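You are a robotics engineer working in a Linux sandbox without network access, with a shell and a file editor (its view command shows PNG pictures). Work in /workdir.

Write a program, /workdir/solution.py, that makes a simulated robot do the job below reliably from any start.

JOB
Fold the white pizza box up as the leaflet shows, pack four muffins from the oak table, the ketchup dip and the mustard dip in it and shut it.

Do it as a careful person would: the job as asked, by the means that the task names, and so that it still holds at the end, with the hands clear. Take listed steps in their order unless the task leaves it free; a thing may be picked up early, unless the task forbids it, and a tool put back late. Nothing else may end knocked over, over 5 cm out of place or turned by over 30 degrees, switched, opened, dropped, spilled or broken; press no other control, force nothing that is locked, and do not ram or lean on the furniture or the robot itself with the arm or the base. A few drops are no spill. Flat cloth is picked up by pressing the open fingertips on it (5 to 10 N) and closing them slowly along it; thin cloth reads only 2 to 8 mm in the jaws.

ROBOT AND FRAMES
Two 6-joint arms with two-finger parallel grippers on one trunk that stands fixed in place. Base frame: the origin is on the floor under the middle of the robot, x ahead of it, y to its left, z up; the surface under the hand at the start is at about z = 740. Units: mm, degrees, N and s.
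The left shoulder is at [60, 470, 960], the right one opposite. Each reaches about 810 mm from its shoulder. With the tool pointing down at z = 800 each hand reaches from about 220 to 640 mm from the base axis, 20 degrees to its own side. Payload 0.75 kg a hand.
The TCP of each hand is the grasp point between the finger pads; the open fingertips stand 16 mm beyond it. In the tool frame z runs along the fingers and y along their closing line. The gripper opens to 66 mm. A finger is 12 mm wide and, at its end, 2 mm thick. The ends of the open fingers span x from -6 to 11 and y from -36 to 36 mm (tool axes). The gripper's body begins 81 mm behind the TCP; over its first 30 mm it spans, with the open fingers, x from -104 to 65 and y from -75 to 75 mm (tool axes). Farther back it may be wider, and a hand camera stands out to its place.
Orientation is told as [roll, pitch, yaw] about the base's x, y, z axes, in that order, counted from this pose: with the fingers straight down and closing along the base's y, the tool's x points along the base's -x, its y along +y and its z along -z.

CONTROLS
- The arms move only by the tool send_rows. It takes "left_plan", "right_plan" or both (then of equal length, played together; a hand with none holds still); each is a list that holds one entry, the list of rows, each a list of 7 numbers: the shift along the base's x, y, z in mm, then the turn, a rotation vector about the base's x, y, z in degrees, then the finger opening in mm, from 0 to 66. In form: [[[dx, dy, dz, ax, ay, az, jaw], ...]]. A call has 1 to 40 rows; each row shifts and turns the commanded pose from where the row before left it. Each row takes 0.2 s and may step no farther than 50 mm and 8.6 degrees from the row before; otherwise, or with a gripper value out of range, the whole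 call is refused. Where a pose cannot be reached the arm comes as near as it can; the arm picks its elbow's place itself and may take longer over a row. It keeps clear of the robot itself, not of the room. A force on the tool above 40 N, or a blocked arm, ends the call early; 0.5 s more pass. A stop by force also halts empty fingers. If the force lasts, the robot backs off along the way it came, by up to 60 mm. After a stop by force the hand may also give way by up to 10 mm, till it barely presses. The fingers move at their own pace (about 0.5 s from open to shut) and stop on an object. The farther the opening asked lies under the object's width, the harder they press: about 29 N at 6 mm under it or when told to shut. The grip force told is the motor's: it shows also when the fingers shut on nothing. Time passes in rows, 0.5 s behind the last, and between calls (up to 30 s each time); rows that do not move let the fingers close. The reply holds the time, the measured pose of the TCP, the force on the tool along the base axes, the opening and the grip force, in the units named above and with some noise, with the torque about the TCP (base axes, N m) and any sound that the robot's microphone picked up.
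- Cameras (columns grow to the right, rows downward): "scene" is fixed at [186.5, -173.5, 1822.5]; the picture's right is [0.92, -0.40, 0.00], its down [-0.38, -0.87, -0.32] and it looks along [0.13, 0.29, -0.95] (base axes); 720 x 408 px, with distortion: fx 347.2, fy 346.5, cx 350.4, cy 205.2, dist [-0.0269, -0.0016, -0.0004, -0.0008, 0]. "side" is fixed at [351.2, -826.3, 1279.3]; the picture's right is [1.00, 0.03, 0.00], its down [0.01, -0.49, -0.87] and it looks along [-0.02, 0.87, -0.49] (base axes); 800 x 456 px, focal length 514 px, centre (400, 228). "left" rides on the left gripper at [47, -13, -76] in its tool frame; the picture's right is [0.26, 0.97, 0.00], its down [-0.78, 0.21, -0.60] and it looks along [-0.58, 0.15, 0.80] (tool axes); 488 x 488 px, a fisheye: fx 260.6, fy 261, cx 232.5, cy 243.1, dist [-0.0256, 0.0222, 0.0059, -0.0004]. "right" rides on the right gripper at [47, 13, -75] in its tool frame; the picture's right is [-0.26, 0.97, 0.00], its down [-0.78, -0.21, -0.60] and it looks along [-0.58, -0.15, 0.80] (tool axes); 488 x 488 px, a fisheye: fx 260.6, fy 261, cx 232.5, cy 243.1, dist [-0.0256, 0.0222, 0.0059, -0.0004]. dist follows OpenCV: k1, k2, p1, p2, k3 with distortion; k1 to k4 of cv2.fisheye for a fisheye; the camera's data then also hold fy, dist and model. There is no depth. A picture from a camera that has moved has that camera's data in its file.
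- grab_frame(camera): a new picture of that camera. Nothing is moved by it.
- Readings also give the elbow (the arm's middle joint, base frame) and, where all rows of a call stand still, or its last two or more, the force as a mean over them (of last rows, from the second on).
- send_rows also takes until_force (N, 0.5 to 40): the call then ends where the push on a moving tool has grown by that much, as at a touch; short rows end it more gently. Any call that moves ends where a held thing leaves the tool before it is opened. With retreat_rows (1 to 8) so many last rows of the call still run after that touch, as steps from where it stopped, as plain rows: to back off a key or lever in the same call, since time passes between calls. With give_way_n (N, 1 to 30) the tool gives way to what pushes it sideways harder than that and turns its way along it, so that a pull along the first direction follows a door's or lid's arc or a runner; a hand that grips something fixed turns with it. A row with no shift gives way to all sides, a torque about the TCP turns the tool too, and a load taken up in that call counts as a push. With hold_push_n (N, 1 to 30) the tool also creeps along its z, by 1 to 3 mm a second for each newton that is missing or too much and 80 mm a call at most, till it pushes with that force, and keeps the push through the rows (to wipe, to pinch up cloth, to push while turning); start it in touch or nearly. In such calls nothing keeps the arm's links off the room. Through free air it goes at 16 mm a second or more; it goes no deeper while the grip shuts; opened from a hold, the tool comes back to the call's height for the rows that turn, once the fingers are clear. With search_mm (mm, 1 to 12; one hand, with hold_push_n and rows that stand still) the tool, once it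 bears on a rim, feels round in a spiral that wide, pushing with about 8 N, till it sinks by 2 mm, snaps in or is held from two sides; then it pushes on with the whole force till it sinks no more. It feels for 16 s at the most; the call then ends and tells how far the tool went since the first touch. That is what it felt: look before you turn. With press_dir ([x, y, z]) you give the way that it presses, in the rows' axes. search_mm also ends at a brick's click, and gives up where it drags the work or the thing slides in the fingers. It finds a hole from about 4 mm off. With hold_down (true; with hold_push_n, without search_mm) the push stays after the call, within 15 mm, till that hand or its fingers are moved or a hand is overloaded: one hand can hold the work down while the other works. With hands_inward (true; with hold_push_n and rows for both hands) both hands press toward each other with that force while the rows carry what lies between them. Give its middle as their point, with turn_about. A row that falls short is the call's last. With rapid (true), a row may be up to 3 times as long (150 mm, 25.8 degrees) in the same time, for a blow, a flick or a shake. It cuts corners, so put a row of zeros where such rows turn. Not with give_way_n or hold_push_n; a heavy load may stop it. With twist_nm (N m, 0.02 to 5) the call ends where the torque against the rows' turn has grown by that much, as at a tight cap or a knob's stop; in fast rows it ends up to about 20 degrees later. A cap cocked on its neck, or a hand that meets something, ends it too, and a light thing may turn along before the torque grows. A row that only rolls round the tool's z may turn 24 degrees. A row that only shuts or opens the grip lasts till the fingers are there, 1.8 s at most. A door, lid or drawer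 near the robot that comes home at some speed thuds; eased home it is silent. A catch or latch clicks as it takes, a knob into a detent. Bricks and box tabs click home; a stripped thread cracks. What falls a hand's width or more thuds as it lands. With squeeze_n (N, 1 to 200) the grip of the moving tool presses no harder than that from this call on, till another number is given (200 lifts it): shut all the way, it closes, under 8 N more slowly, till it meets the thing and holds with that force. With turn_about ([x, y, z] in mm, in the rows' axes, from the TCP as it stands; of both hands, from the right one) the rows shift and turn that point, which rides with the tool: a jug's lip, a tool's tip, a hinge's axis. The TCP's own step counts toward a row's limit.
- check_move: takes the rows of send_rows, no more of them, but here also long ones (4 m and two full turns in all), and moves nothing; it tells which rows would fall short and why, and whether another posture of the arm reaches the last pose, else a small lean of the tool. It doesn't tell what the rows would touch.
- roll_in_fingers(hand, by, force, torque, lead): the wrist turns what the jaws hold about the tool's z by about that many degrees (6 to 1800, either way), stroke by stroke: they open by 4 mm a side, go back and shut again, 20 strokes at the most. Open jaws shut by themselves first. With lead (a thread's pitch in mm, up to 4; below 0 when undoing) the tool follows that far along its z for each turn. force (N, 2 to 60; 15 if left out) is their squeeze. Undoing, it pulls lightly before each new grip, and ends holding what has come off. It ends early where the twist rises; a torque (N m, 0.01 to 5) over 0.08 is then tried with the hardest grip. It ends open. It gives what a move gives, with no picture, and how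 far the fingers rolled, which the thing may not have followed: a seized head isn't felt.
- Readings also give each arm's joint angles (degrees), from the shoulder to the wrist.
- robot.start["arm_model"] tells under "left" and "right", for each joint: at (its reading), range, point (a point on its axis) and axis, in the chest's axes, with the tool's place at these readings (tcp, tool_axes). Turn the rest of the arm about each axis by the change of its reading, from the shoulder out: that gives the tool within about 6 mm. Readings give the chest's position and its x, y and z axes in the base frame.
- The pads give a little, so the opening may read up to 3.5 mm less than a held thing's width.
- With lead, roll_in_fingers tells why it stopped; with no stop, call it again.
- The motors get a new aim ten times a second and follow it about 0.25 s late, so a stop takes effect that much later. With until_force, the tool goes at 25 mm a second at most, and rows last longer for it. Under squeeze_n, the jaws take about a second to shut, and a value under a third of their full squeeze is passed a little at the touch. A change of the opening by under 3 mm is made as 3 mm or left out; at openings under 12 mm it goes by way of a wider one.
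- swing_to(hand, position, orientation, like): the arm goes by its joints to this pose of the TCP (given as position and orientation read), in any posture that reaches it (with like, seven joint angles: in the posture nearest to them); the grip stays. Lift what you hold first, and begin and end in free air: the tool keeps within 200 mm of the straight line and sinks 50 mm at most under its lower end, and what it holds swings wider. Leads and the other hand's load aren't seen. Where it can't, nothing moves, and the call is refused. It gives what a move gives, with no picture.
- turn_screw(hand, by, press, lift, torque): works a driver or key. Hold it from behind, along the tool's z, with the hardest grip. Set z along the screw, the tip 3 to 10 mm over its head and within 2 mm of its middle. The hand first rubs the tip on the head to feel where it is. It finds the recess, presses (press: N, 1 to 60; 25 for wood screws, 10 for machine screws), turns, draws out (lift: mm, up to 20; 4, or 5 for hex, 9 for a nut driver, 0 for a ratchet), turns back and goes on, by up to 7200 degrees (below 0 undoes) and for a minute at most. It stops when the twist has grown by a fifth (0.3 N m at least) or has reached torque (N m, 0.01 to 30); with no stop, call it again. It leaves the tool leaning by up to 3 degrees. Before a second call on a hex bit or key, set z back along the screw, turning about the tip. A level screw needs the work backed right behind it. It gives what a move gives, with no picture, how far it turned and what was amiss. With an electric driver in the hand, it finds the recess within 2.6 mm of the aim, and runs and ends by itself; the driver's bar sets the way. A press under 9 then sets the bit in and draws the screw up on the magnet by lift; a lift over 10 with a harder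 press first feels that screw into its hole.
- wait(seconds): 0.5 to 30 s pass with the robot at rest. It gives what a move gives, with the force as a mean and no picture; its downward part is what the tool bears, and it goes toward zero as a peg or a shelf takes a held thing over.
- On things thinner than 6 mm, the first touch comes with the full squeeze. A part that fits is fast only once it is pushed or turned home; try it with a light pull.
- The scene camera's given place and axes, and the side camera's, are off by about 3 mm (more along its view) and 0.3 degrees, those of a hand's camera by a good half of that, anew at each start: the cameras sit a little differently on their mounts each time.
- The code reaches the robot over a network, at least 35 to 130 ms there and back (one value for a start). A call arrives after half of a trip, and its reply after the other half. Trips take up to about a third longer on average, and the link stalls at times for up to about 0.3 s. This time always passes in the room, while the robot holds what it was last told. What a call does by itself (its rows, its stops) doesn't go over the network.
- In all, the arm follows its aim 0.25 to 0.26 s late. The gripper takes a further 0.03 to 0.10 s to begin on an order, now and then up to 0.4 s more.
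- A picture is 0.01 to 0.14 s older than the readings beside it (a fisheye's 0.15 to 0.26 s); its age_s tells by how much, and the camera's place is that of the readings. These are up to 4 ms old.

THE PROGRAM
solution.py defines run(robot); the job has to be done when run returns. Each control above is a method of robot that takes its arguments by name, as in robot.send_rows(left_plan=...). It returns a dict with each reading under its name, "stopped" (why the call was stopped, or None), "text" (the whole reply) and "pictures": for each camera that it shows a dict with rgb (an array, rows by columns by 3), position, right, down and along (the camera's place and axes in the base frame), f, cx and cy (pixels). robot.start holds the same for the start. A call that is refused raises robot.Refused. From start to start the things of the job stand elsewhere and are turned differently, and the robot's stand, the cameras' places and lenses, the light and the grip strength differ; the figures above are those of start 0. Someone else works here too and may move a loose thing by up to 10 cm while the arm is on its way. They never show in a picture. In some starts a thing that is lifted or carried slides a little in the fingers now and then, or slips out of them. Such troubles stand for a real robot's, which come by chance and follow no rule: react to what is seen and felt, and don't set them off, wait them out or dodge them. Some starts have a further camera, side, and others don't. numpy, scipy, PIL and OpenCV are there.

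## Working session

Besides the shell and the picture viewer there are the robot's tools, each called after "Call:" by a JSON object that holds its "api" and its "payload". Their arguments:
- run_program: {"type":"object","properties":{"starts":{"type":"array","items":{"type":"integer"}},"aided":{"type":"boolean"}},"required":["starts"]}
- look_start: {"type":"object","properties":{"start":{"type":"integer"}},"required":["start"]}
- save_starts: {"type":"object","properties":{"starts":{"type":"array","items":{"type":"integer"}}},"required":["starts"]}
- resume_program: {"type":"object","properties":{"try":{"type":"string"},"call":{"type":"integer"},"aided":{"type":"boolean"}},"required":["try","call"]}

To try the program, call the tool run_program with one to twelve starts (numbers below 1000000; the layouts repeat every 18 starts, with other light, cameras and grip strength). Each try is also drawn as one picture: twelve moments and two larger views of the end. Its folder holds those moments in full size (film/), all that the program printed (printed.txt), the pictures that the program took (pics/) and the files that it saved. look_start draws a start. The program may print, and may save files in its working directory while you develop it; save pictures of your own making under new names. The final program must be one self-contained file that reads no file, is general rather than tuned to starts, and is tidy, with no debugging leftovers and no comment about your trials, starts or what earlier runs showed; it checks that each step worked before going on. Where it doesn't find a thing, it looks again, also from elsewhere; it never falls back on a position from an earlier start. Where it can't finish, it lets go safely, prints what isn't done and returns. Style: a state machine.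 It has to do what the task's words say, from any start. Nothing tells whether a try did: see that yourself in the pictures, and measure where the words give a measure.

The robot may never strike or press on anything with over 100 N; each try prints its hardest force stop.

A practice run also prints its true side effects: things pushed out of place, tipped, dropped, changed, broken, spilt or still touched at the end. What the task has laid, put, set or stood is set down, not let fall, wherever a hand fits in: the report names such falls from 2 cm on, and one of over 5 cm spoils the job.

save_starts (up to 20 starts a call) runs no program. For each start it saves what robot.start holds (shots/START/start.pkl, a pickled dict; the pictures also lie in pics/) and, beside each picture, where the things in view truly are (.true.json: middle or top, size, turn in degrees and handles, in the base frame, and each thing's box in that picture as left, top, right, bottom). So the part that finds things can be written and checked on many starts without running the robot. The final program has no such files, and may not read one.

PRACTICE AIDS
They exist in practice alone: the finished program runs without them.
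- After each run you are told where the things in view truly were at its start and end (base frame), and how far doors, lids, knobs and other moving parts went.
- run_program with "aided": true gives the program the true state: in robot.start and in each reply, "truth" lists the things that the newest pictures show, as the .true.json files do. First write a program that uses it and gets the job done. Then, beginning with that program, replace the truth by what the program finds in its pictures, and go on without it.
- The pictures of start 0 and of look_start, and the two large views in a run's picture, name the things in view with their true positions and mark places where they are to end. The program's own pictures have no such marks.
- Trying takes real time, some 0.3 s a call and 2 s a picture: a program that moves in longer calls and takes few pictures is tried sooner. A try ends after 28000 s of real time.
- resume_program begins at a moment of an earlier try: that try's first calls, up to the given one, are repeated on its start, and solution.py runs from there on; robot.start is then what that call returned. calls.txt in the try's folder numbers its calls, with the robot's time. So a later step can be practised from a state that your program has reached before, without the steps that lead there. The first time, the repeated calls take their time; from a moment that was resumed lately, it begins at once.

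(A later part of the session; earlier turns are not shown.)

```bash
cd /workdir && cat src2/g_job.py
```

```text
# ------------------------------------------------------------------ the job

class State(Enum):
    CALIBRATE = "find the blank"
    SURVEY = "find the muffins and the dips"
    CLEAR = "make room for the blank"
    ALIGN = "bring the blank within reach of both hands"
    FAR_SIDE = "fold up the far side"
    NEAR_SIDE = "fold up the near side"
    BACK_EARS = "fold in the back ears"
    FRONT_EARS = "fold in the front ears"
    FRONT = "fold up the front wall"
    ROLL = "roll the front wall over"
    TABS = "press the tabs into their slots"
    BACK = "fold up the back wall"
    WINGS = "fold in the lid's wings"
    FLAP = "fold in the lid's flap"
    PACK = "pack the muffins and the dips"
    SHUT = "shut the lid"
    RECOVER = "let go and find the box again"
    DONE = "done"


ORDER = list(State)
WORK = ORDER[ORDER.index(State.FAR_SIDE):ORDER.index(State.RECOVER)]
GOODS = Counter(muffin=4, ketchup=1, mustard=1)
SQUEEZE = {"muffin": 3, "ketchup": 7, "mustard": 7}
# Places in the box, the left hand's first and the right hand's last, with the most lean that each has room for.
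SLOTS = [((54, 34), 35), ((0, 34), 25), ((-54, -34), 5), ((-54, 34), 5), ((0, -34), 25), ((54, -34), 35)]
# Calibration views: place over the blank, then the hand's veer, lean and roll.
LOOKOUTS = [((0, 0, 110), 0, 10, 0), ((50, 30, 70), 30, 35, 40), ((-50, 0, 80), -25, 35, -40),
            ((-30, -30, 110), 10, 15, -85), ((20, 0, 80), -10, 40, 0), ((30, 20, 100), 0, 15, 85)]
TABLE_LOW, TABLE_HIGH = vec(170, -740), vec(820, 620)


class Job:
    """The state machine. Each state is a method that returns the next state, or raises Failed."""

    def __init__(self, robot):
        self.rig = Rig(robot)
        self.left, self.right = self.arms = self.rig.arms
        self.box = Box((400, 0, 0))
        self.stage = State.CALIBRATE
        self.table = self.goal = None
        self.items, self.packed = [], []
        self.failures = Counter()

    def run(self):
        state = State.CALIBRATE
        while state is not State.DONE:
            if state in WORK:
                self.stage = state
            try:
                state = getattr(self, state.name.lower())()
            except Failed as trouble:
                self.failures[state] += 1
                if self.failures[state] > (8 if state in (State.CLEAR, State.PACK) else 4):
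                    return self.give_up(state, trouble)
                state = State.RECOVER
        print("The box is folded, packed and shut.")

    def give_up(self, state, trouble):
        self.let_go()
        undone = WORK[WORK.index(self.stage):] if self.stage in WORK else WORK
        print(f"Could not {state.value}: {trouble}. Not done: {', '.join(step.value for step in undone)}.")

    # -- moving in the box's frame

    def world(self, key):
        return Key(self.box.place(key.p), self.box.axes @ key.R, key.jaw, self.box.axes @ key.push)

    def here(self, arm):
        p, R = arm.pose(arm.aim)
        return Key(self.box.local(p), self.box.axes.T @ R, arm.jaw)

    def go(self, arm, keys, speed, **options):
        self.go_both({arm: keys}, speed, **options)

    def go_both(self, paths, speed, **options):
        self.rig.move({arm: [self.world(key) for key in keys] for arm, keys in paths.items()}, speed, **options)

    def approach(self, arm, key, clear=90):
        """Bring an empty hand to a pose in free air, by way of a safe height."""
        here = self.here(arm)
        self.go(arm, [here, here.at(max(here.p[2], clear)), key.at(max(key.p[2], clear)), key], 150)
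        self.rig.swing(arm, self.world(key))

    def hold(self, arm, key, force=22):
        """From above, press the box down."""
        self.go(arm, [key.moved(6 * UP)], 150)
        self.go(arm, [key, key.pushing(-force * UP)], 20)

    def rise(self, arm, height=100):
        here = self.here(arm)
        self.go(arm, [here, here.at(max(here.p[2], height))], 120)

    def park(self):
        """Take both hands out of the scene camera's way."""
        for arm in self.arms:
            self.rig.swing(arm, Key(vec(300, -540 * arm.sign, 980), DOWN, arm.jaw))

    def let_go(self):
        """Set down what a hand carries, open the jaws and draw both hands back."""
        for arm in self.arms:
            with suppress(Failed):
                if arm.jaw == 0 and arm.width > 30:
                    self.go(arm, [self.here(arm).at(10)], 40, until_force=12)
            with suppress(Failed):
                here = self.here(arm)
                here = here.opened(min(arm.width + 20, 66))
                self.go(arm, [here, here, here], 50, squeeze_n=200)
                self.go(arm, [here.backed(90)], 80)
                self.rise(arm, 150)

    # -- looking

    def locate(self, *free, scan=()):
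        """Bring the box's pose, and the angles named in `free`, up to date. With `scan`, try these for the first."""
        self.rig.wait(0.5)
        views = [self.rig.look(arm) for arm in self.arms if not arm.push.any()] + [self.rig.look()]
        box = self.box.fit(views)
        if len(scan):
            box = box.scan(views, free[0], scan)
        box = box.fit(views, free, (8, 4, 2))
        found, sought = box.match(views)
        check(found > 80 and found > 0.55 * sought, "the box is not as it should be")
        self.box = box
        return views

    def find_box(self, turns):
        """Search the whole table for the box, with the hands out of the way."""
        self.park()
        view = self.rig.look()
        box = self.box.search(view, turns)
        found, sought = box.match([view])
        check(found > 80 and found > 0.4 * sought, "the box is not to be seen")
        self.box = box
        return view

    def off_goal(self, tolerance):
        return (np.abs(self.box.pose - self.goal) > tolerance).any()

    # -- getting ready

    def calibrate(self):
        """Find the flat blank, and learn from pictures of it where the hands and the cameras truly are."""
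        scene = self.find_box(np.arange(-180, 180, 3.0))
        self.box.pose[2] = (self.box.pose[2] + 180) % 360 - 180
        views = []
        for arm in self.arms:
            for (x, y, z), veer, lean, roll in LOOKOUTS:
                p = self.box.place((x, (60 if arm is self.left else -110) - y * arm.sign, z))
                heading = arm.heading(p)
                axes = [frame(leaning(heading + veer * arm.sign, lean + more), rz(heading) @ Y) @ rz(roll * arm.sign)
                        for more in (0, 10, 20, 30)]
                axes = [R for R in axes if arm.reaches(p, R)]
                if axes:
                    self.rig.move({arm: [Key(p, axes[0], 66)] * 3}, 150)
                    views.append(self.rig.look(arm))
            self.rig.move({arm: [Key(vec(300, -540 * arm.sign, 980), DOWN, 66)]}, 200)
        moved = self.box.search(self.rig.look(), np.arange(-45, 45, 3.0)).pose - self.box.pose
        check(np.abs(moved).max() < 3, "the blank has been moved")
        check(all(sum(view.arm is arm for view in views) > 3 for arm in self.arms), "the blank is out of reach")
        self.box = calibrate(self.arms, views, self.box)
        shares = [np.divide(*np.add(self.box.match([view], 1.5), 1)) for view in views]
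        check(np.sort(shares)[1] > 0.7, "the hands' pictures of the blank do not agree")
        fit_camera(scene, self.box, (15, 9, 6), 0.3, 4)
        self.rig.scene_pose = scene.R, scene.p
        return State.SURVEY

    def survey(self):
        """List the items on the table, and choose the place to work at."""
        self.park()
        scene = self.rig.look()
        self.items = []
        self.add_items(scene)
        for x, y in ((380, 250), (520, 330), (250, 400), (380, 450), (380, 80)):
            for arm in {self.left if kind == "muffin" else self.right for kind in self.missing()}:
                p = vec(x, -y * arm.sign, 990)
                self.rig.swing(arm, Key(p, frame(leaning(arm.heading(p), 5), rz(arm.heading(p)) @ Y), arm.jaw))
                self.add_items(self.rig.look(arm))
        check(not self.missing(), f"not found: {', '.join(self.missing().elements())}")
        self.table = Table(scene, self.box, self.items)
        if self.goal is None:
            self.goal = self.work_place()
        return self.stage if self.stage in (State.PACK, State.SHUT) else State.CLEAR

    def missing(self):
        return GOODS - Counter(item.kind for item in self.items + self.packed)

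    def add_items(self, view):
        """Add what this picture shows of the missing items, those nearest to the box first."""
        found = find_items(view, TABLE_LOW, TABLE_HIGH)
        for item in sorted(found, key=lambda item: np.hypot(*(item.point - self.box.pose[:2]))):
            in_box, listed = self.box.local(vec(*item.point, 0))[:2], self.items
            if self.stage is State.PACK and np.abs(in_box).max() < 85:
                item, listed = Item(item.kind, in_box), self.packed
            if self.missing()[item.kind] and apart(item.point, listed) > 35:
                listed.append(item)

    def work_place(self):
        """A pose for the blank with free table round it, at which the hand has room beside the robot's stand."""
        def awkwardness(box):
            beyond = self.table.room(box.place(EDGE_POINT[EDGE_POINT[:, 0] > 100])[:, :2]).min()
            before = self.table.room(box.place((-153, 0, 0))[:2])
            return abs(box.pose[0] - 405) + 4 * max(0, 20 - beyond) + 2 * max(0, 12 - before)

        key = Side(-1, 0, 20).landing(7, -3)
        for box in sorted((Box((x, 20, 0)) for x in range(387, 430, 3)), key=awkwardness):
            if self.rig.allows(self.right, Key(box.place(key.p), key.R, key.jaw)):
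                return box.pose
        raise Failed("there is no place to work at")

    def way(self, shares):
        """The box's poses at these shares of its way to the place of work, turning about the blank's middle."""
        start, end = (Box(pose).place((0, -84, 0))[:2] for pose in (self.box.pose, self.goal))
        for t in shares:
            heading = self.box.pose[2] + t * (self.goal[2] - self.box.pose[2])
            yield vec(*(start + t * (end - start) + rz(heading)[:2, :2] @ (0, 84)), heading)

    def leeway(self, points):
        """By how much items at these points stay clear of the blank's way and of the hands at work on it."""
        gaps = []
        for pose, margin in [(pose, 32) for pose in self.way(np.linspace(0, 1, 8))] + [(self.goal, 55)]:
            hull = cv2.convexHull(np.concatenate(Box(pose).corners())[:, :2].astype(np.float32))
            gaps.append([-cv2.pointPolygonTest(hull, tuple(map(float, p)), True) - margin for p in points])
        return np.min(gaps, 0)

    def clear(self):
        """Set aside the items that are in the blank's way."""
        while crowding := [item for item in self.items if self.leeway([item.point])[0] < 0]:
            arm = self.hand_for(crowding[0])
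            self.set_aside(arm, *self.pick(arm, crowding[0]))
            self.rise(arm, 120)
        return State.ALIGN

    def align(self):
        """Slide the box to the place of work."""
        for _ in range(6):
            if self.stage in WORK[WORK.index(State.BACK):]:
                self.grip_wall()
                self.slide_to(self.goal)
                self.leave_wall()
                return self.stage
            keys = {self.left: resting(self.left, 0, 60, 20), self.right: resting(self.right, 0, -200, 8)}
            for arm, key in keys.items():
                self.approach(arm, key.at(90))
            self.locate()
            if not self.off_goal((4, 10, 2)):
                return self.stage if self.stage in WORK else State.FAR_SIDE
            self.go_both({arm: [key.moved(6 * UP)] for arm, key in keys.items()}, 100)
            self.go_both({arm: [key, key.pushing(-18 * UP)] for arm, key in keys.items()}, 20)
            way, paths = [Box(pose) for pose in self.way(np.linspace(0, 1.08, 6))], {}
            for arm, key in keys.items():
                pull = 8 * unit(way[-1].place(key.p) - way[0].place(key.p) + 1e-6) - 18 * UP
                paths[arm] = [Key(box.place(key.p), box.axes @ key.R, key.jaw, pull) for box in way]
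            self.rig.move(paths, 50)
            self.box = Box(way[-1].pose, self.box.angles)
            self.go_both({arm: [key, key.at(90)] for arm, key in keys.items()}, 60)
            self.box.pose = self.goal.copy()
        raise Failed("the blank does not follow the hands")

    def recover(self):
        self.let_go()
        if self.stage is State.TABS:
            self.stage = State.ROLL
        if not self.rig.scene_pose:
            return State.CALIBRATE
        self.find_box(np.arange(-45, 45, 3.0))
        if self.stage in (State.CALIBRATE, State.PACK) or self.off_goal((15, 20, 8)):
            return State.SURVEY
        return self.stage

    # -- folding

    def far_side(self):
        self.fold_side(1, self.left, Side(1, 40, 27), Side(1, 75, 30), resting(self.right, -45, 30))
        return State.NEAR_SIDE

    def near_side(self):
        self.fold_side(-1, self.right, Side(-1, 0, 20), Side(-1, -70, 15), resting(self.left, 35, 10))
        return State.BACK_EARS

    def fold_side(self, s, arm, lift, sweep, rest):
        """Start a side wall by the friction of a pad on its edge, then fold it far over so that it stays upright."""
        name, holder, again = ("side", s), self.other(arm), self.failures[self.stage]
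        self.approach(arm, lift.landing(4, 90))
        self.approach(holder, rest.at(95))
        self.locate(name, scan=np.arange(0, 100, 4) if again else ())
        self.hold(holder, rest)

        def against_holder(keys, speed):
            pushes = [rest.pushing(-0.4 * key.push * (1, 1, 0) - 23 * UP) for key in keys]
            self.go_both({arm: keys, holder: pushes}, speed)

        if self.box.angles[name] < 8:
            self.go(arm, [lift.landing(4, 4)], 150)
            self.go(arm, [lift.landing(4, -3), lift.landing(4, -3, 0, -4)], 15)
            against_holder([lift.landing(0, -3, 3, -4), lift.landing(0, -3, 17, -5)], 15)
            against_holder([lift.lifting(a, 17) for a in (1, 2, 4, 6, 8, 10, 12, 15, 18, 21, 25, 30, 35)], 30)
            check(arm.grip > 3, "the side slipped off the finger")
            against_holder([lift.landing(-10, 25, 3), lift.landing(7, 21)], 40)
        start = max(10, self.box.angles[name] - 15)
        self.go(arm, [sweep.sweeping(start, 0).moved(8 * sweep.out)], 60)
        self.go(arm, [sweep.sweeping(a, 3) for a in (start, *steps(start, 145, 5))] + [sweep.sweeping(145, 8 + again)], 50)
        self.rig.wait(20)
        self.go(arm, [sweep.sweeping(a, 0) for a in range(145, 90, -10)]
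                + [sweep.pad(22, 50, 10, 50), sweep.pad(30, 90, 10, 50)], 80)
        self.rise(holder)
        self.box.angles.update({name: 87, ("ear", s, 1): -12, ("ear", s, -1): -12})
        self.locate(name, ("ear", s, 1), ("ear", s, -1), scan=np.arange(0, 104, 4))
< truncated lines 314-372 >
...[front_pad(223, -3, 5, 60), front_pad(223, -3, 5, 60, 0, -4)], 15)
        self.go(arm, [front_pad(216, -3, 5, 60, 3, -4), front_pad(216, -3, 5, 60, 10, -5)], 15)
        self.go(arm, [front_pad(96.6 + depth * cosd(a), depth * sind(a) - 3, 5, 60, 10, min(2 * a - 3, 1) - 10 * sind(a))
                      for a in (0.5, 1, 2, 3, 5, 7, 9, 12, 15, 18)], 30)
        check(arm.grip > 1.5, "the front wall slipped off the finger")
        self.go(arm, [front_pad(y, z, tilt, 66, force) for y, z, tilt, force in (
            (205, 38, 20, 4), (195, 40, 35, 2), (180, 40, 40, 1), (160, 40, 40, 1),
            (140, 42, 35, 1), (120, 45, 25, 2), (105, 45, 12, 3), (98, 45, 5, 3))], 40)
        self.go(arm, [front_pad(130, 45, 25, 66), front_pad(180, 55, 30, 66), inner_pad(200, 85, 30, 55)], 80)
        self.box.angles["front"] = 42
        return State.ROLL

    def roll(self):
        """Push the wall's upper part over the ears and down inside, and pinch it against the wall."""
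        arm, creased = self.left, self.box.angles["rim"] > 0
        self.pin(inner_pad(200, 100, 30, 55))
        self.locate("front", *("rim", "inner") * creased, scan=np.arange(0, 64, 2))
        check(self.box.angles["front"] > 30, "the front wall has not risen")
        if creased:
            self.go(arm, [front_pad(y, z, tilt, 66, force) for y, z, tilt, force in (
                (200, 36, 50, 0), (150, 36, 50, 0), (130, 42, 45, 1), (110, 44, 38, 1), (99, 44, 30, 2))], 50)
        else:
            self.go(arm, [inner_pad(200, 72, 28, 55)], 80)
            self.go(arm, [inner_pad(y, z, 28, 55, force) for y, z, force in ((160, 80, 1), (125, 92, 1), (99, 98, 2))], 50)
            self.go(arm, [inner_pad(94 - 42 * sind(a) + 3 * cosd(a), 58 + 42 * cosd(a) + 2 * sind(a), 28, 55,
                                    3 * cosd(a), -5 * sind(a)) for a in (15, 30, 45, 60, 72)], 40)
        self.box.angles.update(rim=34, inner=62)
        self.go(arm, [inner_pad(y, z, tilt, jaw, 0, -force) for y, z, tilt, jaw, force in (
            (60, 66, 28, 46, 5), (60, 58, 25, 44, 5), (60, 48, 20, 42, 5),
            (61, 36, 12, 39, 5), (61, 20, 3, 38, 3), (61, 3, 0, 38, 1))], 15)
        self.go(arm, [inner_pad(y, 3, 0, jaw) for y, jaw in ((70, 28), (80, 16), (88.5, 6), (93, 0), (93, 0))], 10)
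        check(6.5 < arm.width < 11, "the front wall is not doubled")
        self.go(arm, [on_wall(4, 24)] * 2, 10)
        return State.TABS

    def tabs(self):
        """Drag the inner wall down till its tabs stand in the slots, then press it home from above."""
        arm, clicks = self.left, self.rig.clicks
        self.go(arm, [on_wall(14, 24)], 30)
        self.rig.swing(arm, self.world(on_wall(14, 24)))
        self.go(arm, [on_wall(14)] * 6, 10, squeeze_n=17)
        check(6.5 < arm.width < 12, "the front wall is not doubled")
        for z, force in ((14, 8), (12, 14), (10, 14), (8, 14), (6, 14), (6, 0)):
            self.go(arm, [on_wall(z).pushing(-force * UP)], 10)
        self.go(arm, [on_wall(6, 24)] * 2, 10, squeeze_n=200)
        top = Key(vec(0, 91, 58), tool(-UP, X, Y), 60)
        self.approach(arm, top.at(95))
        self.hold(arm, top, 18)
        self.rise(arm)
        check(self.rig.clicks >= clicks + 2, "the tabs have not clicked home")
        self.rise(self.right)
        self.box.angles.update({"front": 90, "rim": 90, "inner": 90, ("side", 1): 89, ("side", -1): 89})
        return State.BACK

    def grip_wall(self, *free, scan=()):
        """Take the box by its front wall with the left hand, if that does not hold it yet."""
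        if not self.left.push.any():
            self.approach(self.left, on_wall(90, 34))
            self.locate(*free, scan=scan)
            self.go(self.left, [on_wall(25, 34)], 100)
            self.go(self.left, [on_wall(25)] * 5 + [on_wall(25).pushing(-6 * UP)], 50)
        check(6.5 < self.left.width < 11, "the left hand has no hold of the front wall")

    def slide_to(self, pose):
        self.box = Box(pose, self.box.angles)
        self.go(self.left, [on_wall(25), on_wall(25), on_wall(25).pushing(-6 * UP)], 50)

    def leave_wall(self):
        self.go(self.left, [on_wall(25), on_wall(25, 30), on_wall(25, 30), on_wall(90, 30)], 100)

    def back(self):
        """Tip the box to get under the lid, then push the back wall upright and hold it there."""
        arm = self.right
        self.approach(arm, prodding(-420, 90, 68), 110)
        self.grip_wall("back", scan=np.arange(0, 50, 1.5) if self.failures[self.stage] else ())
        if self.box.angles["back"] < 24:
            self.go(self.left, [on_wall(25, 0, tilt) for tilt in range(0, 21, 2)], 30)
            self.go(arm, [prodding(-335, 95, 68)], 60)
            self.go(self.left, [on_wall(25, 0, tilt) for tilt in range(18, -1, -2)] + [on_wall(25).pushing(-6 * UP)], 30)
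            self.go(arm, [under_lid(a, r) for a, r in ((30, 260), (40, 260), (50, 260), (60, 256))], 80)
            self.go(arm, [prodding(-195, 205, 68), prodding(-170, 160, 66), prodding(-150, 115, 62)], 60)
            self.go(arm, [prodding(-128, 75, 58, (1, 0)), prodding(-112, 52, 55, (2, 0)), prodding(-99, 45, 50, (6, 0))], 40)
            self.rig.wait(20)
            self.go(arm, [prodding(*key) for key in (
                (-99, 45, 50), (-120, 42, 60), (-150, 45, 66), (-230, 70, 68), (-330, 110, 68), (-420, 130, 60))], 60)
        self.approach(arm, prodding(-420, 230, 50, jaw=60))
        self.box.angles.update(back=35, lid=-1)
        self.locate("back", scan=np.arange(0, 60, 1.5))
        check(self.box.angles["back"] > 24, "the back wall has not taken a fold")
        return State.WINGS

    def wings(self):
        for s in (1, -1):
            def grip(angle):
                angles = {**self.box.angles, ("wing", s): angle}
                return pinching(("wing", s), angles, (125.8 * s, -299.4), vec(-s * sind(25), cosd(25), 0), s * X)

            if self.box.angles["wing", s] < 80:
                self.approach(self.right, prodding(-420, 230, 50, jaw=60), 200)
                self.grip_wall("back")
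                self.slide_to((385, 20, -6 * s))
                self.locate("back")
                self.bend(self.right, ("wing", s), grip, 150, 88, 20, 200)
                self.box.angles["flap"] = -13
        return State.FLAP

    def flap(self):
        def grip(angle):
            back = np.interp(angle, (0, 90), (rest, 15)) if angle != 62 else rest
            return pinching("flap", {**self.box.angles, "back": back, "flap": angle}, (0, -362.8), Y, -X)

        self.approach(self.right, prodding(-420, 230, 50, jaw=60), 200)
        self.grip_wall("back")
        self.slide_to((380, 20, 3))
        self.locate("back")
        rest = self.box.angles["back"]
        self.bend(self.right, "flap", grip, 110, 62, 5, 200)
        self.leave_wall()
        return State.PACK

    # -- packing

    def hand_for(self, item):
        return self.left if item.point[1] > self.goal[1] else self.right

    def gripping(self, point, ground, heading, lean):
        """The key with open jaws about an item at this point; all but the result is in the base frame."""
        R = frame(leaning(heading, lean), rz(heading) @ Y)
        return Key(self.box.local(vec(*point, ground + 19) + 10 * R[:, 2]), self.box.axes.T @ R, 66)

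    def grasp(self, arm, item):
        """The heading and the lean for taking an item: as upright as the reach allows, clear of its neighbours."""
        options = []
        for lean in range(0, 55, 5):
            for veer in (0, 30, -30, 60, -60, 90, -90):
                heading = arm.heading(item.point) + veer
                key = self.world(self.gripping(item.point, TABLE, heading, lean))
                if arm.reaches(key.p + self.headroom(arm) * UP, key.R):
                    fingers = item.point + np.outer((40, -40), key.R[:2, 1])
                    room = apart(fingers, [other for other in self.items if other is not item]).min()
                    options.append((abs(lean - 5) + abs(veer) / 30 + 2 * max(0, 42 - room), heading, lean, key))
        for _, heading, lean, key in sorted(options, key=lambda option: option[0]):
            if self.rig.allows(arm, key):
                return heading, lean
        raise Failed(f"the {item.kind} is out of reach")

    def headroom(self, arm):
        """The height at which a hand passes over the box on its side."""
        return 80 if arm is self.left else max(80, np.concatenate(self.box.corners())[:, 2].max() - FLOOR + 35)

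    def pick(self, arm, item):
        """Find an item again from right above and take it. Returns it and the hand's lean."""
        clear = self.headroom(arm)
        for _ in range(4):
            heading, lean = self.grasp(arm, item)
            self.approach(arm, self.gripping(item.point, TABLE, heading, lean).moved(45 * UP), clear)
            self.rig.wait(0.5)
            self.items = [other for other in self.items if other is not item]
            seen = [new for new in find_items(self.rig.look(arm), item.point - 120, item.point + 120)
                    if new.kind == item.kind and apart(new.point, self.items) > 30]
            check(seen, f"the {item.kind} is gone from its place")
            was, item = item, min(seen, key=lambda new: np.hypot(*(new.point - item.point)))
            self.items.append(item)
            if np.hypot(*(item.point - was.point)) < 10:
                break
            clear = 50
        key = self.gripping(item.point, TABLE, heading, lean)
        self.go(arm, [key.moved(40 * UP), key], 60)
        self.go(arm, [key.opened(0)] * 4, 60, squeeze_n=SQUEEZE[item.kind])
        check(30 < arm.width < 54, f"the fingers missed the {item.kind}")
        self.items.pop()
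        return item, lean

    def put(self, arm, item, way, key, ground):
        """Carry an item along these keys, set it down and see that it stands there. Returns where."""
        self.go(arm, [k.opened(0) for k in (*way, key.at(45))], 120, carrying=True)
        self.go(arm, [key.opened(0)] * 2, 40, carrying=True)
        self.go(arm, [key.opened(57)] * 3, 40, squeeze_n=200)
        self.go(arm, [key.opened(57).at(70), key.at(80), key.at(80)], 80)
        self.rig.wait(0.5)
        aim = self.world(key).p[:2]
        seen = [new for new in find_items(self.rig.look(arm), aim - 20, aim + 20, ground)
                if new.kind == item.kind and np.hypot(*(new.point - aim)) < 20]
        check(seen, f"the {item.kind} is not where it was set down")
        return seen[0].point

    def set_aside(self, arm, item, lean):
        """Set the item in this hand on the nearest free spot of the table that is handy for packing."""
        spots = np.mgrid[270:620:10, -640:560:10].reshape(2, -1).T.astype(float)
        reach = np.hypot(*(spots - arm.shoulder[:2]).T)
        spots = spots[(reach > 260) & (reach < 540) & (self.table.room(spots) > 45)]
        check(len(spots), "there is no room on the table")
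        crowding = 20 * np.maximum(0, 85 - apart(spots, self.items)) + 50 * np.maximum(0, 15 - self.leeway(spots))
        spot = spots[(apart(spots, [item]) + crowding).argmin()]
        key = self.gripping(spot, TABLE, arm.heading(spot), lean)
        self.items.append(Item(item.kind, self.put(arm, item, [self.here(arm).at(50), key.at(50)], key, TABLE)))

    def pack(self):
        """Pack the items one by one, those that need the most reach first."""
        while self.items:
            item = max(self.items, key=lambda item: (self.hand_for(item) is self.right,
                                                     np.hypot(*(item.point - self.hand_for(item).shoulder[:2]))))
            arm = self.hand_for(item)
            self.approach(self.other(arm), self.aside(self.other(arm)), self.headroom(self.other(arm)))
            self.locate("back")
            slot, most = max(SLOTS[::-arm.sign], key=lambda slot: min(apart(vec(*slot[0]), self.packed), 45))
            item, lean = self.pick(arm, item)
            if lean > most:
                self.set_aside(arm, item, lean)
                continue
            key = self.gripping(self.box.place((*slot, 0))[:2], FLOOR, self.box.pose[2], lean)
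            high = self.headroom(arm)
            over = [key.at(high).moved(-200 * Y), key.at(110).moved(-50 * Y)] if arm is self.right else []
            point = self.put(arm, item, [self.here(arm).at(high), *over, key.at(80)], key, FLOOR)
            self.packed.append(Item(item.kind, self.box.local(vec(*point, 0))[:2]))
        return State.SHUT

    def aside(self, arm):
        """Where a hand waits, looking at the box, while the other one packs."""
        return resting(arm, 0, 240, 0).at(130) if arm is self.left else prodding(-420, 230, 50, jaw=60)

    # -- shutting

    def shut(self):
        """Raise the lid and bring it down with the right hand while the left one tucks the flap in."""
        left, right = self.arms
        self.approach(right, self.aside(right), self.headroom(right))
        self.approach(left, pegging(150, 110))
        self.locate("back")
        self.hold(left, pegging(90, 63), 15)
        self.go(right, [prodding(-380, 100, 68)], 120)
        self.go(right, [under_lid(a, r) for a, r in (
            (26, 215), (35, 215), (45, 215), (55, 212), (65, 205), (75, 180), (85, 140))], 80)
        self.go(right, [cupping(90, 0, 0, 62, 65), cupping(80, 0, 40, 55, 62), cupping(70, 2)], 50)
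        self.go(right, [cupping(rise, 3) for rise in (55, 45, 35, 27, 23)], 30)
        self.go(left, [pegging(90, 63), pegging(90, 70), pegging(170, 80)], 80)
        self.box.angles.update(back=90, lid=60)
        self.locate("lid", "flap", scan=np.arange(44, 74, 1.5))
        rise = 90 - self.box.angles["lid"]
        hinge = vec(-96.6, 55.3) + rz(rise)[:2, :2] @ (183.4, 0)

        def on_flap(angle, force=3):
            R = rz(rise - angle)[:2, :2]
            return pegging(*(hinge + R @ (30, 3.5)), R @ (0, -force))

        self.go(left, [on_flap(45, 0).moved(30 * Y), on_flap(45, 0)], 80)
        self.go(left, [on_flap(angle) for angle in (62, 74, 86, 98, 110)], 30)
        self.go_both({left: [pegging(77, 92, (-3, 0)), pegging(81, 76, (-3, 0)), pegging(84, 66, (-2, 0))],
                      right: [cupping(rise, 4) for rise in (16, 10, 5)]}, 20)
        self.go(left, [pegging(110, 75), pegging(110, 110), pegging(72, 110)], 60)
        self.go_both({left: [pegging(72, 80), pegging(74, 63, (0, -3)), pegging(74, 63, (0, -8))],
                      right: [cupping(3, 3), cupping(0, 2), cupping(0, 2)]}, 20)
        self.rig.wait(10)
        self.go(right, [cupping(0), cupping(0).moved(vec(0, -60, 60))], 60)
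        self.go(left, [pegging(74, 63), pegging(100, 130), pegging(230, 110)], 60)
        self.box.angles.update(back=88, lid=92, flap=87)
        self.locate("lid", scan=np.arange(40, 96, 1.5))
        check(self.box.angles["back"] + self.box.angles["lid"] > 176, "the lid does not stay shut")
        self.park()
        return State.DONE


def run(robot):
    Job(robot).run()
```

```bash
cd /workdir && sed -n 312,375p src2/g_job.py; cat src2/e_rig.py src2/f_keys.py
```

```text
        self.box.angles.update({name: 87, ("ear", s, 1): -12, ("ear", s, -1): -12})
        self.locate(name, ("ear", s, 1), ("ear", s, -1), scan=np.arange(0, 104, 4))
        check(self.box.angles[name] > 83.5, "the side does not stay upright")

    def back_ears(self):
        self.fold_ears(-1, self.right, resting(self.left, 0, 130), vec(0.1, 0.2, 0))
        return State.FRONT_EARS

    def front_ears(self):
        self.fold_ears(1, self.left, resting(self.right, 0, -175, jaw=60), vec(0.1, 0, 0))
        return State.FRONT

    def fold_ears(self, t, arm, rest, lean):
        holder = self.other(arm)
        self.approach(holder, rest.at(100))
        self.approach(arm, resting(arm, 0, 150 * t, 10).at(120))
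        self.locate()
        self.hold(holder, rest)
        for s in (-1, 1):
            def grip(angle):
                angles = {("side", s): 90, ("ear", s, t): angle}
                return pinching(("ear", s, t), angles, (128 * s, 136.3 * t), -s * X, s * t * Y, lean * (s > 0))

            if self.box.angles["ear", s, t] < 80:
                self.bend(arm, ("ear", s, t), grip, 149, 89, 20)
        self.rise(holder)

    def bend(self, arm, name, grip, most, rest, seconds, clear=90):
        """Pinch a panel, fold it past its place and hold it there till the crease has set."""
        start = self.box.angles[name]
        self.approach(arm, grip(start).opened(60).backed(65), clear)
        self.go(arm, [grip(start).opened(60)], 120)
        self.go(arm, [grip(start).opened(jaw) for jaw in (20, 6, 0, 0, 0)], 50)
        check(0.8 < arm.width < 4.5, "the fingers missed the card")
        self.go(arm, [grip(a) for a in (*steps(start, most, 10), most)], 80)
        self.rig.wait(seconds)
        check(0.8 < arm.width < 4.5, "the card slipped out of the fingers")
        self.go(arm, [grip(a) for a in steps(most, rest, 10)]
                + [grip(rest).opened(15), grip(rest).opened(30), grip(rest).opened(30).backed(65)], 80)
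        self.box.angles[name] = rest

    def other(self, arm):
        return self.right if arm is self.left else self.left

    def pin(self, ready, *free, scan=()):
        """Bring the left hand to the pose `ready`, and pin the box's bottom with the right one, if it does not yet."""
        self.approach(self.left, ready)
        if not self.right.push.any():
            key = Key(vec(0, -65, 2), tool(leaning(90, 35), Y, -X), 0)
            self.approach(self.right, key.at(100))
            self.locate(*free, scan=scan)
            self.hold(self.right, key)

    def front(self):
        """Start the front wall by friction on its free edge, then get behind it and push it upright."""
        arm, depth = self.left, 119.3
        self.pin(front_pad(223, 100, 5, 60), "front", scan=np.arange(0, 64, 2) if self.failures[self.stage] else ())
        if self.box.angles["front"] > 35:
            return State.ROLL
        self.go(arm, [front_pad(223, 4, 5, 60)], 100)
        self.go(arm, [front_pad(223, -3, 5, 60), front_pad(223, -3, 5, 60, 0, -4)], 15)
        self.go(arm, [front_pad(216, -3, 5, 60, 3, -4), front_pad(216, -3, 5, 60, 10, -5)], 15)
        self.go(arm, [front_pad(96.6 + depth * cosd(a), depth * sind(a) - 3, 5, 60, 10, min(2 * a - 3, 1) - 10 * sind(a))
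                      for a in (0.5, 1, 2, 3, 5, 7, 9, 12, 15, 18)], 30)


# ------------------------------------------------------------------- motion

class Key(NamedTuple):
    """A pose of the fingertips, the jaws' opening there and the force that the fingertips exert."""
    p: np.ndarray
    R: np.ndarray
    jaw: float
    push: np.ndarray = np.zeros(3)

    def moved(self, shift):
        return self._replace(p=self.p + shift)

    def at(self, z):
        return self._replace(p=vec(*self.p[:2], z))

    def backed(self, way):
        return self.moved(-way * self.R[:, 2])

    def opened(self, jaw):
        return self._replace(jaw=jaw)

    def pushing(self, force):
        return self._replace(push=force + np.zeros(3))


def frame(pointing, closing):
    """The tool's axes with the fingers along `pointing` and the jaws' line near `closing`."""
    z = unit(pointing)
    x = unit(np.cross(closing, z))
    return np.stack([x, np.cross(z, x), z], 1)


def tool(pointing, closing, camera):
    """The same, with the hand's camera on the side toward `camera`."""
    R = frame(pointing, closing)
    return R if R[:, 0] @ camera > 0 else R @ rz(180)


def leaning(heading, tilt):
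    """The direction `tilt` degrees off straight down, toward `heading`."""
    return vec(sind(tilt) * cosd(heading), sind(tilt) * sind(heading), -cosd(tilt))


def steps(start, end, most):
    """Even steps that lead from `start` to `end`."""
    return np.linspace(start, end, int(abs(end - start) / most - 1e-6) + 2)[1:]


class Rig:
    """Both arms and the cameras, behind the robot's calls."""

    def __init__(self, robot):
        self.robot = robot
        self.arms = [Arm(name, robot.start) for name in HANDS]
        self.scene_pose = None
        self.clicks = 0

    def note(self, reply):
        for arm in self.arms:
            arm.read(reply)
        self.clicks += sum(line.count("click") for line in re.findall("heard.*", reply["text"]))
        short = re.search(".*out of reach.*", reply["text"])
        return reply["stopped"] or short and short.group()

    def look(self, arm=None):
        name = arm.name if arm else "scene"
        view = View(self.robot.grab_frame(camera=name)["pictures"][name], arm)
        if not arm and self.scene_pose:
            view.R, view.p = self.scene_pose
        return view

    def wait(self, seconds):
        self.note(self.robot.wait(seconds=seconds))

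    def allows(self, arm, key):
        """Whether a hand gets to a pose with room to the robot's own body, both as it truly is and as it is read."""
        if not arm.reaches(key.p, key.R):
            return False
        poses = [(p - vec(6, 0, 6), R) for p, R in (key[:2], arm.links(arm.joints(key.p, key.R))[2:])]
        rows = [[*shift_between(a, b).tolist(), 66] for a, b in zip([arm.cmd, *poses], poses)]
        return "body" not in self.robot.check_move(**{arm.name + "_plan": [rows]})["text"]

    def swing(self, arm, key):
        """Go to a pose given outright, so that the command is known exactly from here on."""
        aim = arm.joints(key.p, key.R)
        check(aim is not None, f"the {arm.name} hand cannot reach {key.p.round()}")
        arm.restart(aim)
        p, R = arm.cmd
        try:
            why = self.note(self.robot.swing_to(
                hand=arm.name, position=(p - R @ TIP).tolist(), like=np.insert(aim, 2, 0).tolist(),
                orientation=Rotation.from_matrix(R @ DOWN).as_euler("xyz", degrees=True).tolist()))
        except self.robot.Refused as refusal:
            why = str(refusal)
        if why:
            arm.restart(arm.q)
            raise Failed(why)

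    def move(self, paths, speed, **options):
        """Take the fingertips in straight lines through keys, {arm: [key, ...]}, at so many mm a second."""
        aims = {arm: [] for arm in paths}
        last = {arm: (arm.aim, arm.jaw, arm.push) for arm in paths}
        for keys in zip(*paths.values()):
            goals, count = {}, 1
            for arm, key in zip(paths, keys):
                q, (q0, _, push) = arm.joints(key.p, key.R), last[arm]
                check(q is not None, f"the {arm.name} hand cannot reach {key.p.round()}")
                goals[arm] = (q, key.jaw, key.push)
                count = max(count, np.linalg.norm(key.p - arm.pose(q0)[0]) / (0.2 * speed),
                            np.abs(q - q0).max() / min(7.0, 2 + 0.04 * speed), np.linalg.norm(key.push - push) / 4)
            for arm in paths:
                (qa, ja, fa), (qb, jb, fb) = last[arm], goals[arm]
                aims[arm] += [(arm.between(qa, qb, t), ja + t * (jb - ja), fa + t * (fb - fa))
                              for t in np.linspace(0, 1, int(np.ceil(count)) + 1)[1:]]
            last = goals
        self.play(aims, **options)

    def play(self, aims, carrying=False, **options):
        """Send joint aims, {arm: [(joints, jaw, push), ...]}, as rows."""
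        rows = {arm: [] for arm in aims}
        for step in zip(*aims.values()):
            shifts = [arm.row(*aim) for arm, aim in zip(aims, step)]
            parts = int(max(max(np.linalg.norm(s[:3]) / 48, np.linalg.norm(s[3:6]) / 8.3) for s in shifts)) + 1
            for arm, s in zip(aims, shifts):
                rows[arm] += [[*(s[:6] / parts).tolist(), float(np.clip(s[6], 0, 66))]] * parts
        done, count = 0, len(next(iter(rows.values())))
        while done < count:
            plans = {arm.name + "_plan": [r[done:done + 40]] for arm, r in rows.items()}
            why = self.note(self.robot.send_rows(**plans, **options))
            if not why:
                done += 40
            elif "left the tool" in why and not carrying:
                done += int(re.search(r"row (\d+)", why).group(1))
            else:
                for arm in aims:
                    arm.restart(arm.q)
                raise Failed(why)


# ------------------------------------------ hand poses, in the box's frame

TOUCH = 1.0                                    # the pads touch this far ahead of the fingertips
WALL = 93.3                                    # the middle of the doubled front wall


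def resting(arm, x, y, lean=27, jaw=50):
    """Both open fingertips on the flat card, the hand leaning back to its own side."""
    return Key(vec(x, y, 1.2 + 5.5 * sind(lean)), tool(leaning(90 * arm.sign, lean), X, -arm.sign * Y), jaw)


def prodding(y, z, lean, push=(0, 0), jaw=0):
    """The right hand's fingertips in the box's middle plane, pointing toward the front wall."""
    return Key(vec(0, y, z), tool(leaning(90, lean), vec(0, cosd(lean), sind(lean)), -X), jaw, vec(0, *push))


def pegging(y, z, push=(0, 0)):
    """The left hand's open fingertips side by side, reaching in low over the front wall."""
    return Key(vec(0, y, z), tool(leaning(-90, 60), X, UP), 50, vec(0, *push))


def front_pad(y, z, tilt, jaw, inward=0.0, upward=0.0):
    """The left hand's jaws across the front wall's crease, with the outer fingertip at y and z."""
    out = Y * cosd(tilt) - UP * sind(tilt)
    return Key(vec(0, y, z + TOUCH) - out * jaw / 2, tool(leaning(-90, tilt), out, -X), jaw, vec(0, -inward, upward))


def inner_pad(y, z, tilt, jaw, inward=0.0, upward=0.0):
    """The same, with the inner fingertip there."""
    return front_pad(y + jaw * cosd(tilt), z - jaw * sind(tilt), tilt, jaw, inward, upward)


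def on_wall(z, jaw=0, tilt=0):
    """The left hand's jaws about the front wall, with the box tipped forward by `tilt`."""
    R, pivot = rx(-tilt), vec(0, 98, -CARD)
    return Key(pivot + R @ (vec(0, WALL, z) - pivot), R @ tool(-UP, Y, -X), jaw)


def under_lid(angle, radius):
    """The right hand's shut fingertips under the lid, at that angle and distance from the back crease."""
    return prodding(-96.6 - radius * cosd(angle), radius * sind(angle) - 1.5, 68)


def cupping(rise, force=0, jaw=66, lean=50, way=None):
    """One right fingertip behind the back wall and one `way` up the lid, which stands `rise` degrees open."""
    if way is None:
        way = min((jaw * cosd(lean) - 2 + 2.5 * sind(rise)) / cosd(rise), 60)
    p = vec(-96.6, 55.3) + rz(rise)[:2, :2] @ (way, 2.5) - vec(cosd(lean), sind(lean)) * jaw / 2
    return prodding(*p, lean, (force * sind(rise), -force * cosd(rise)), jaw)


class Side:
    """A side wall (s = 1: the far one) as a hand that leans toward its own side works it at this y."""
    DEPTH = 57.3

    def __init__(self, s, y, lean):
        self.point, self.out, self.along, self.lean = vec(91.5 * s, y, 0), s * X, s * Y, lean

    def pad(self, r, z, tilt, jaw, inward=0.0, upward=0.0):
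        """The low corner of the outer finger's pad r out from the crease and z above the card."""
        out, up = self.out * cosd(tilt) - UP * sind(tilt), UP * cosd(tilt) + self.out * sind(tilt)
        R = tool(-up * cosd(self.lean) - self.along * sind(self.lean), out, self.along)
        p = self.point + r * self.out + (z + TOUCH) * UP - out * jaw / 2 + up * 5.5 * sind(self.lean)
        return Key(p, R, jaw, upward * UP - inward * self.out)

    def landing(self, gap, z, inward=0.0, upward=0.0):
        """That pad upright, `gap` outside the flat wall's free edge."""
        return self.pad(self.DEPTH + gap, z, 5, 60, inward, upward)

    def lifting(self, angle, force):
        """That pad pressed against the wall's free edge, which it has raised to this angle."""
        c, s = cosd(angle), sind(angle)
        return self.pad(self.DEPTH * c, self.DEPTH * s - 3, 5, 60, force * c + 3 * s, min(angle - 3, 3) * c - force * s)

    def sweeping(self, angle, force):
        """That pad behind the wall, which it holds at this angle."""
        slope = max(angle, 80)
        r = self.DEPTH * cosd(angle) + 1.5 * sind(angle) - 11 * cosd(slope)
        z = self.DEPTH * sind(angle) - 1.5 * cosd(angle) - 11 * sind(slope) - 1.5
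        tilt, jaw = np.interp(angle, (15, 40), (5, 10)), np.interp(angle, (80, 100), (60, 30))
        return self.pad(r, max(z, -1.0), tilt, jaw, force * sind(slope), force * cosd(slope))


def pinching(name, angles, point, pointing, camera, lean=(0, 0, 0)):
    """Shut jaws on a panel; the point and the two directions are given on the flat blank."""
    R, t = (part[list(PANELS).index(name)] for part in Box((0, 0, 0), angles).frames())
    down = R @ pointing + lean
    down -= (down @ R[:, 2]) * R[:, 2]
    return Key(R @ vec(*point, -CARD / 2) + t - FLOOR * UP, tool(down, R[:, 2], R @ camera), 0)
```

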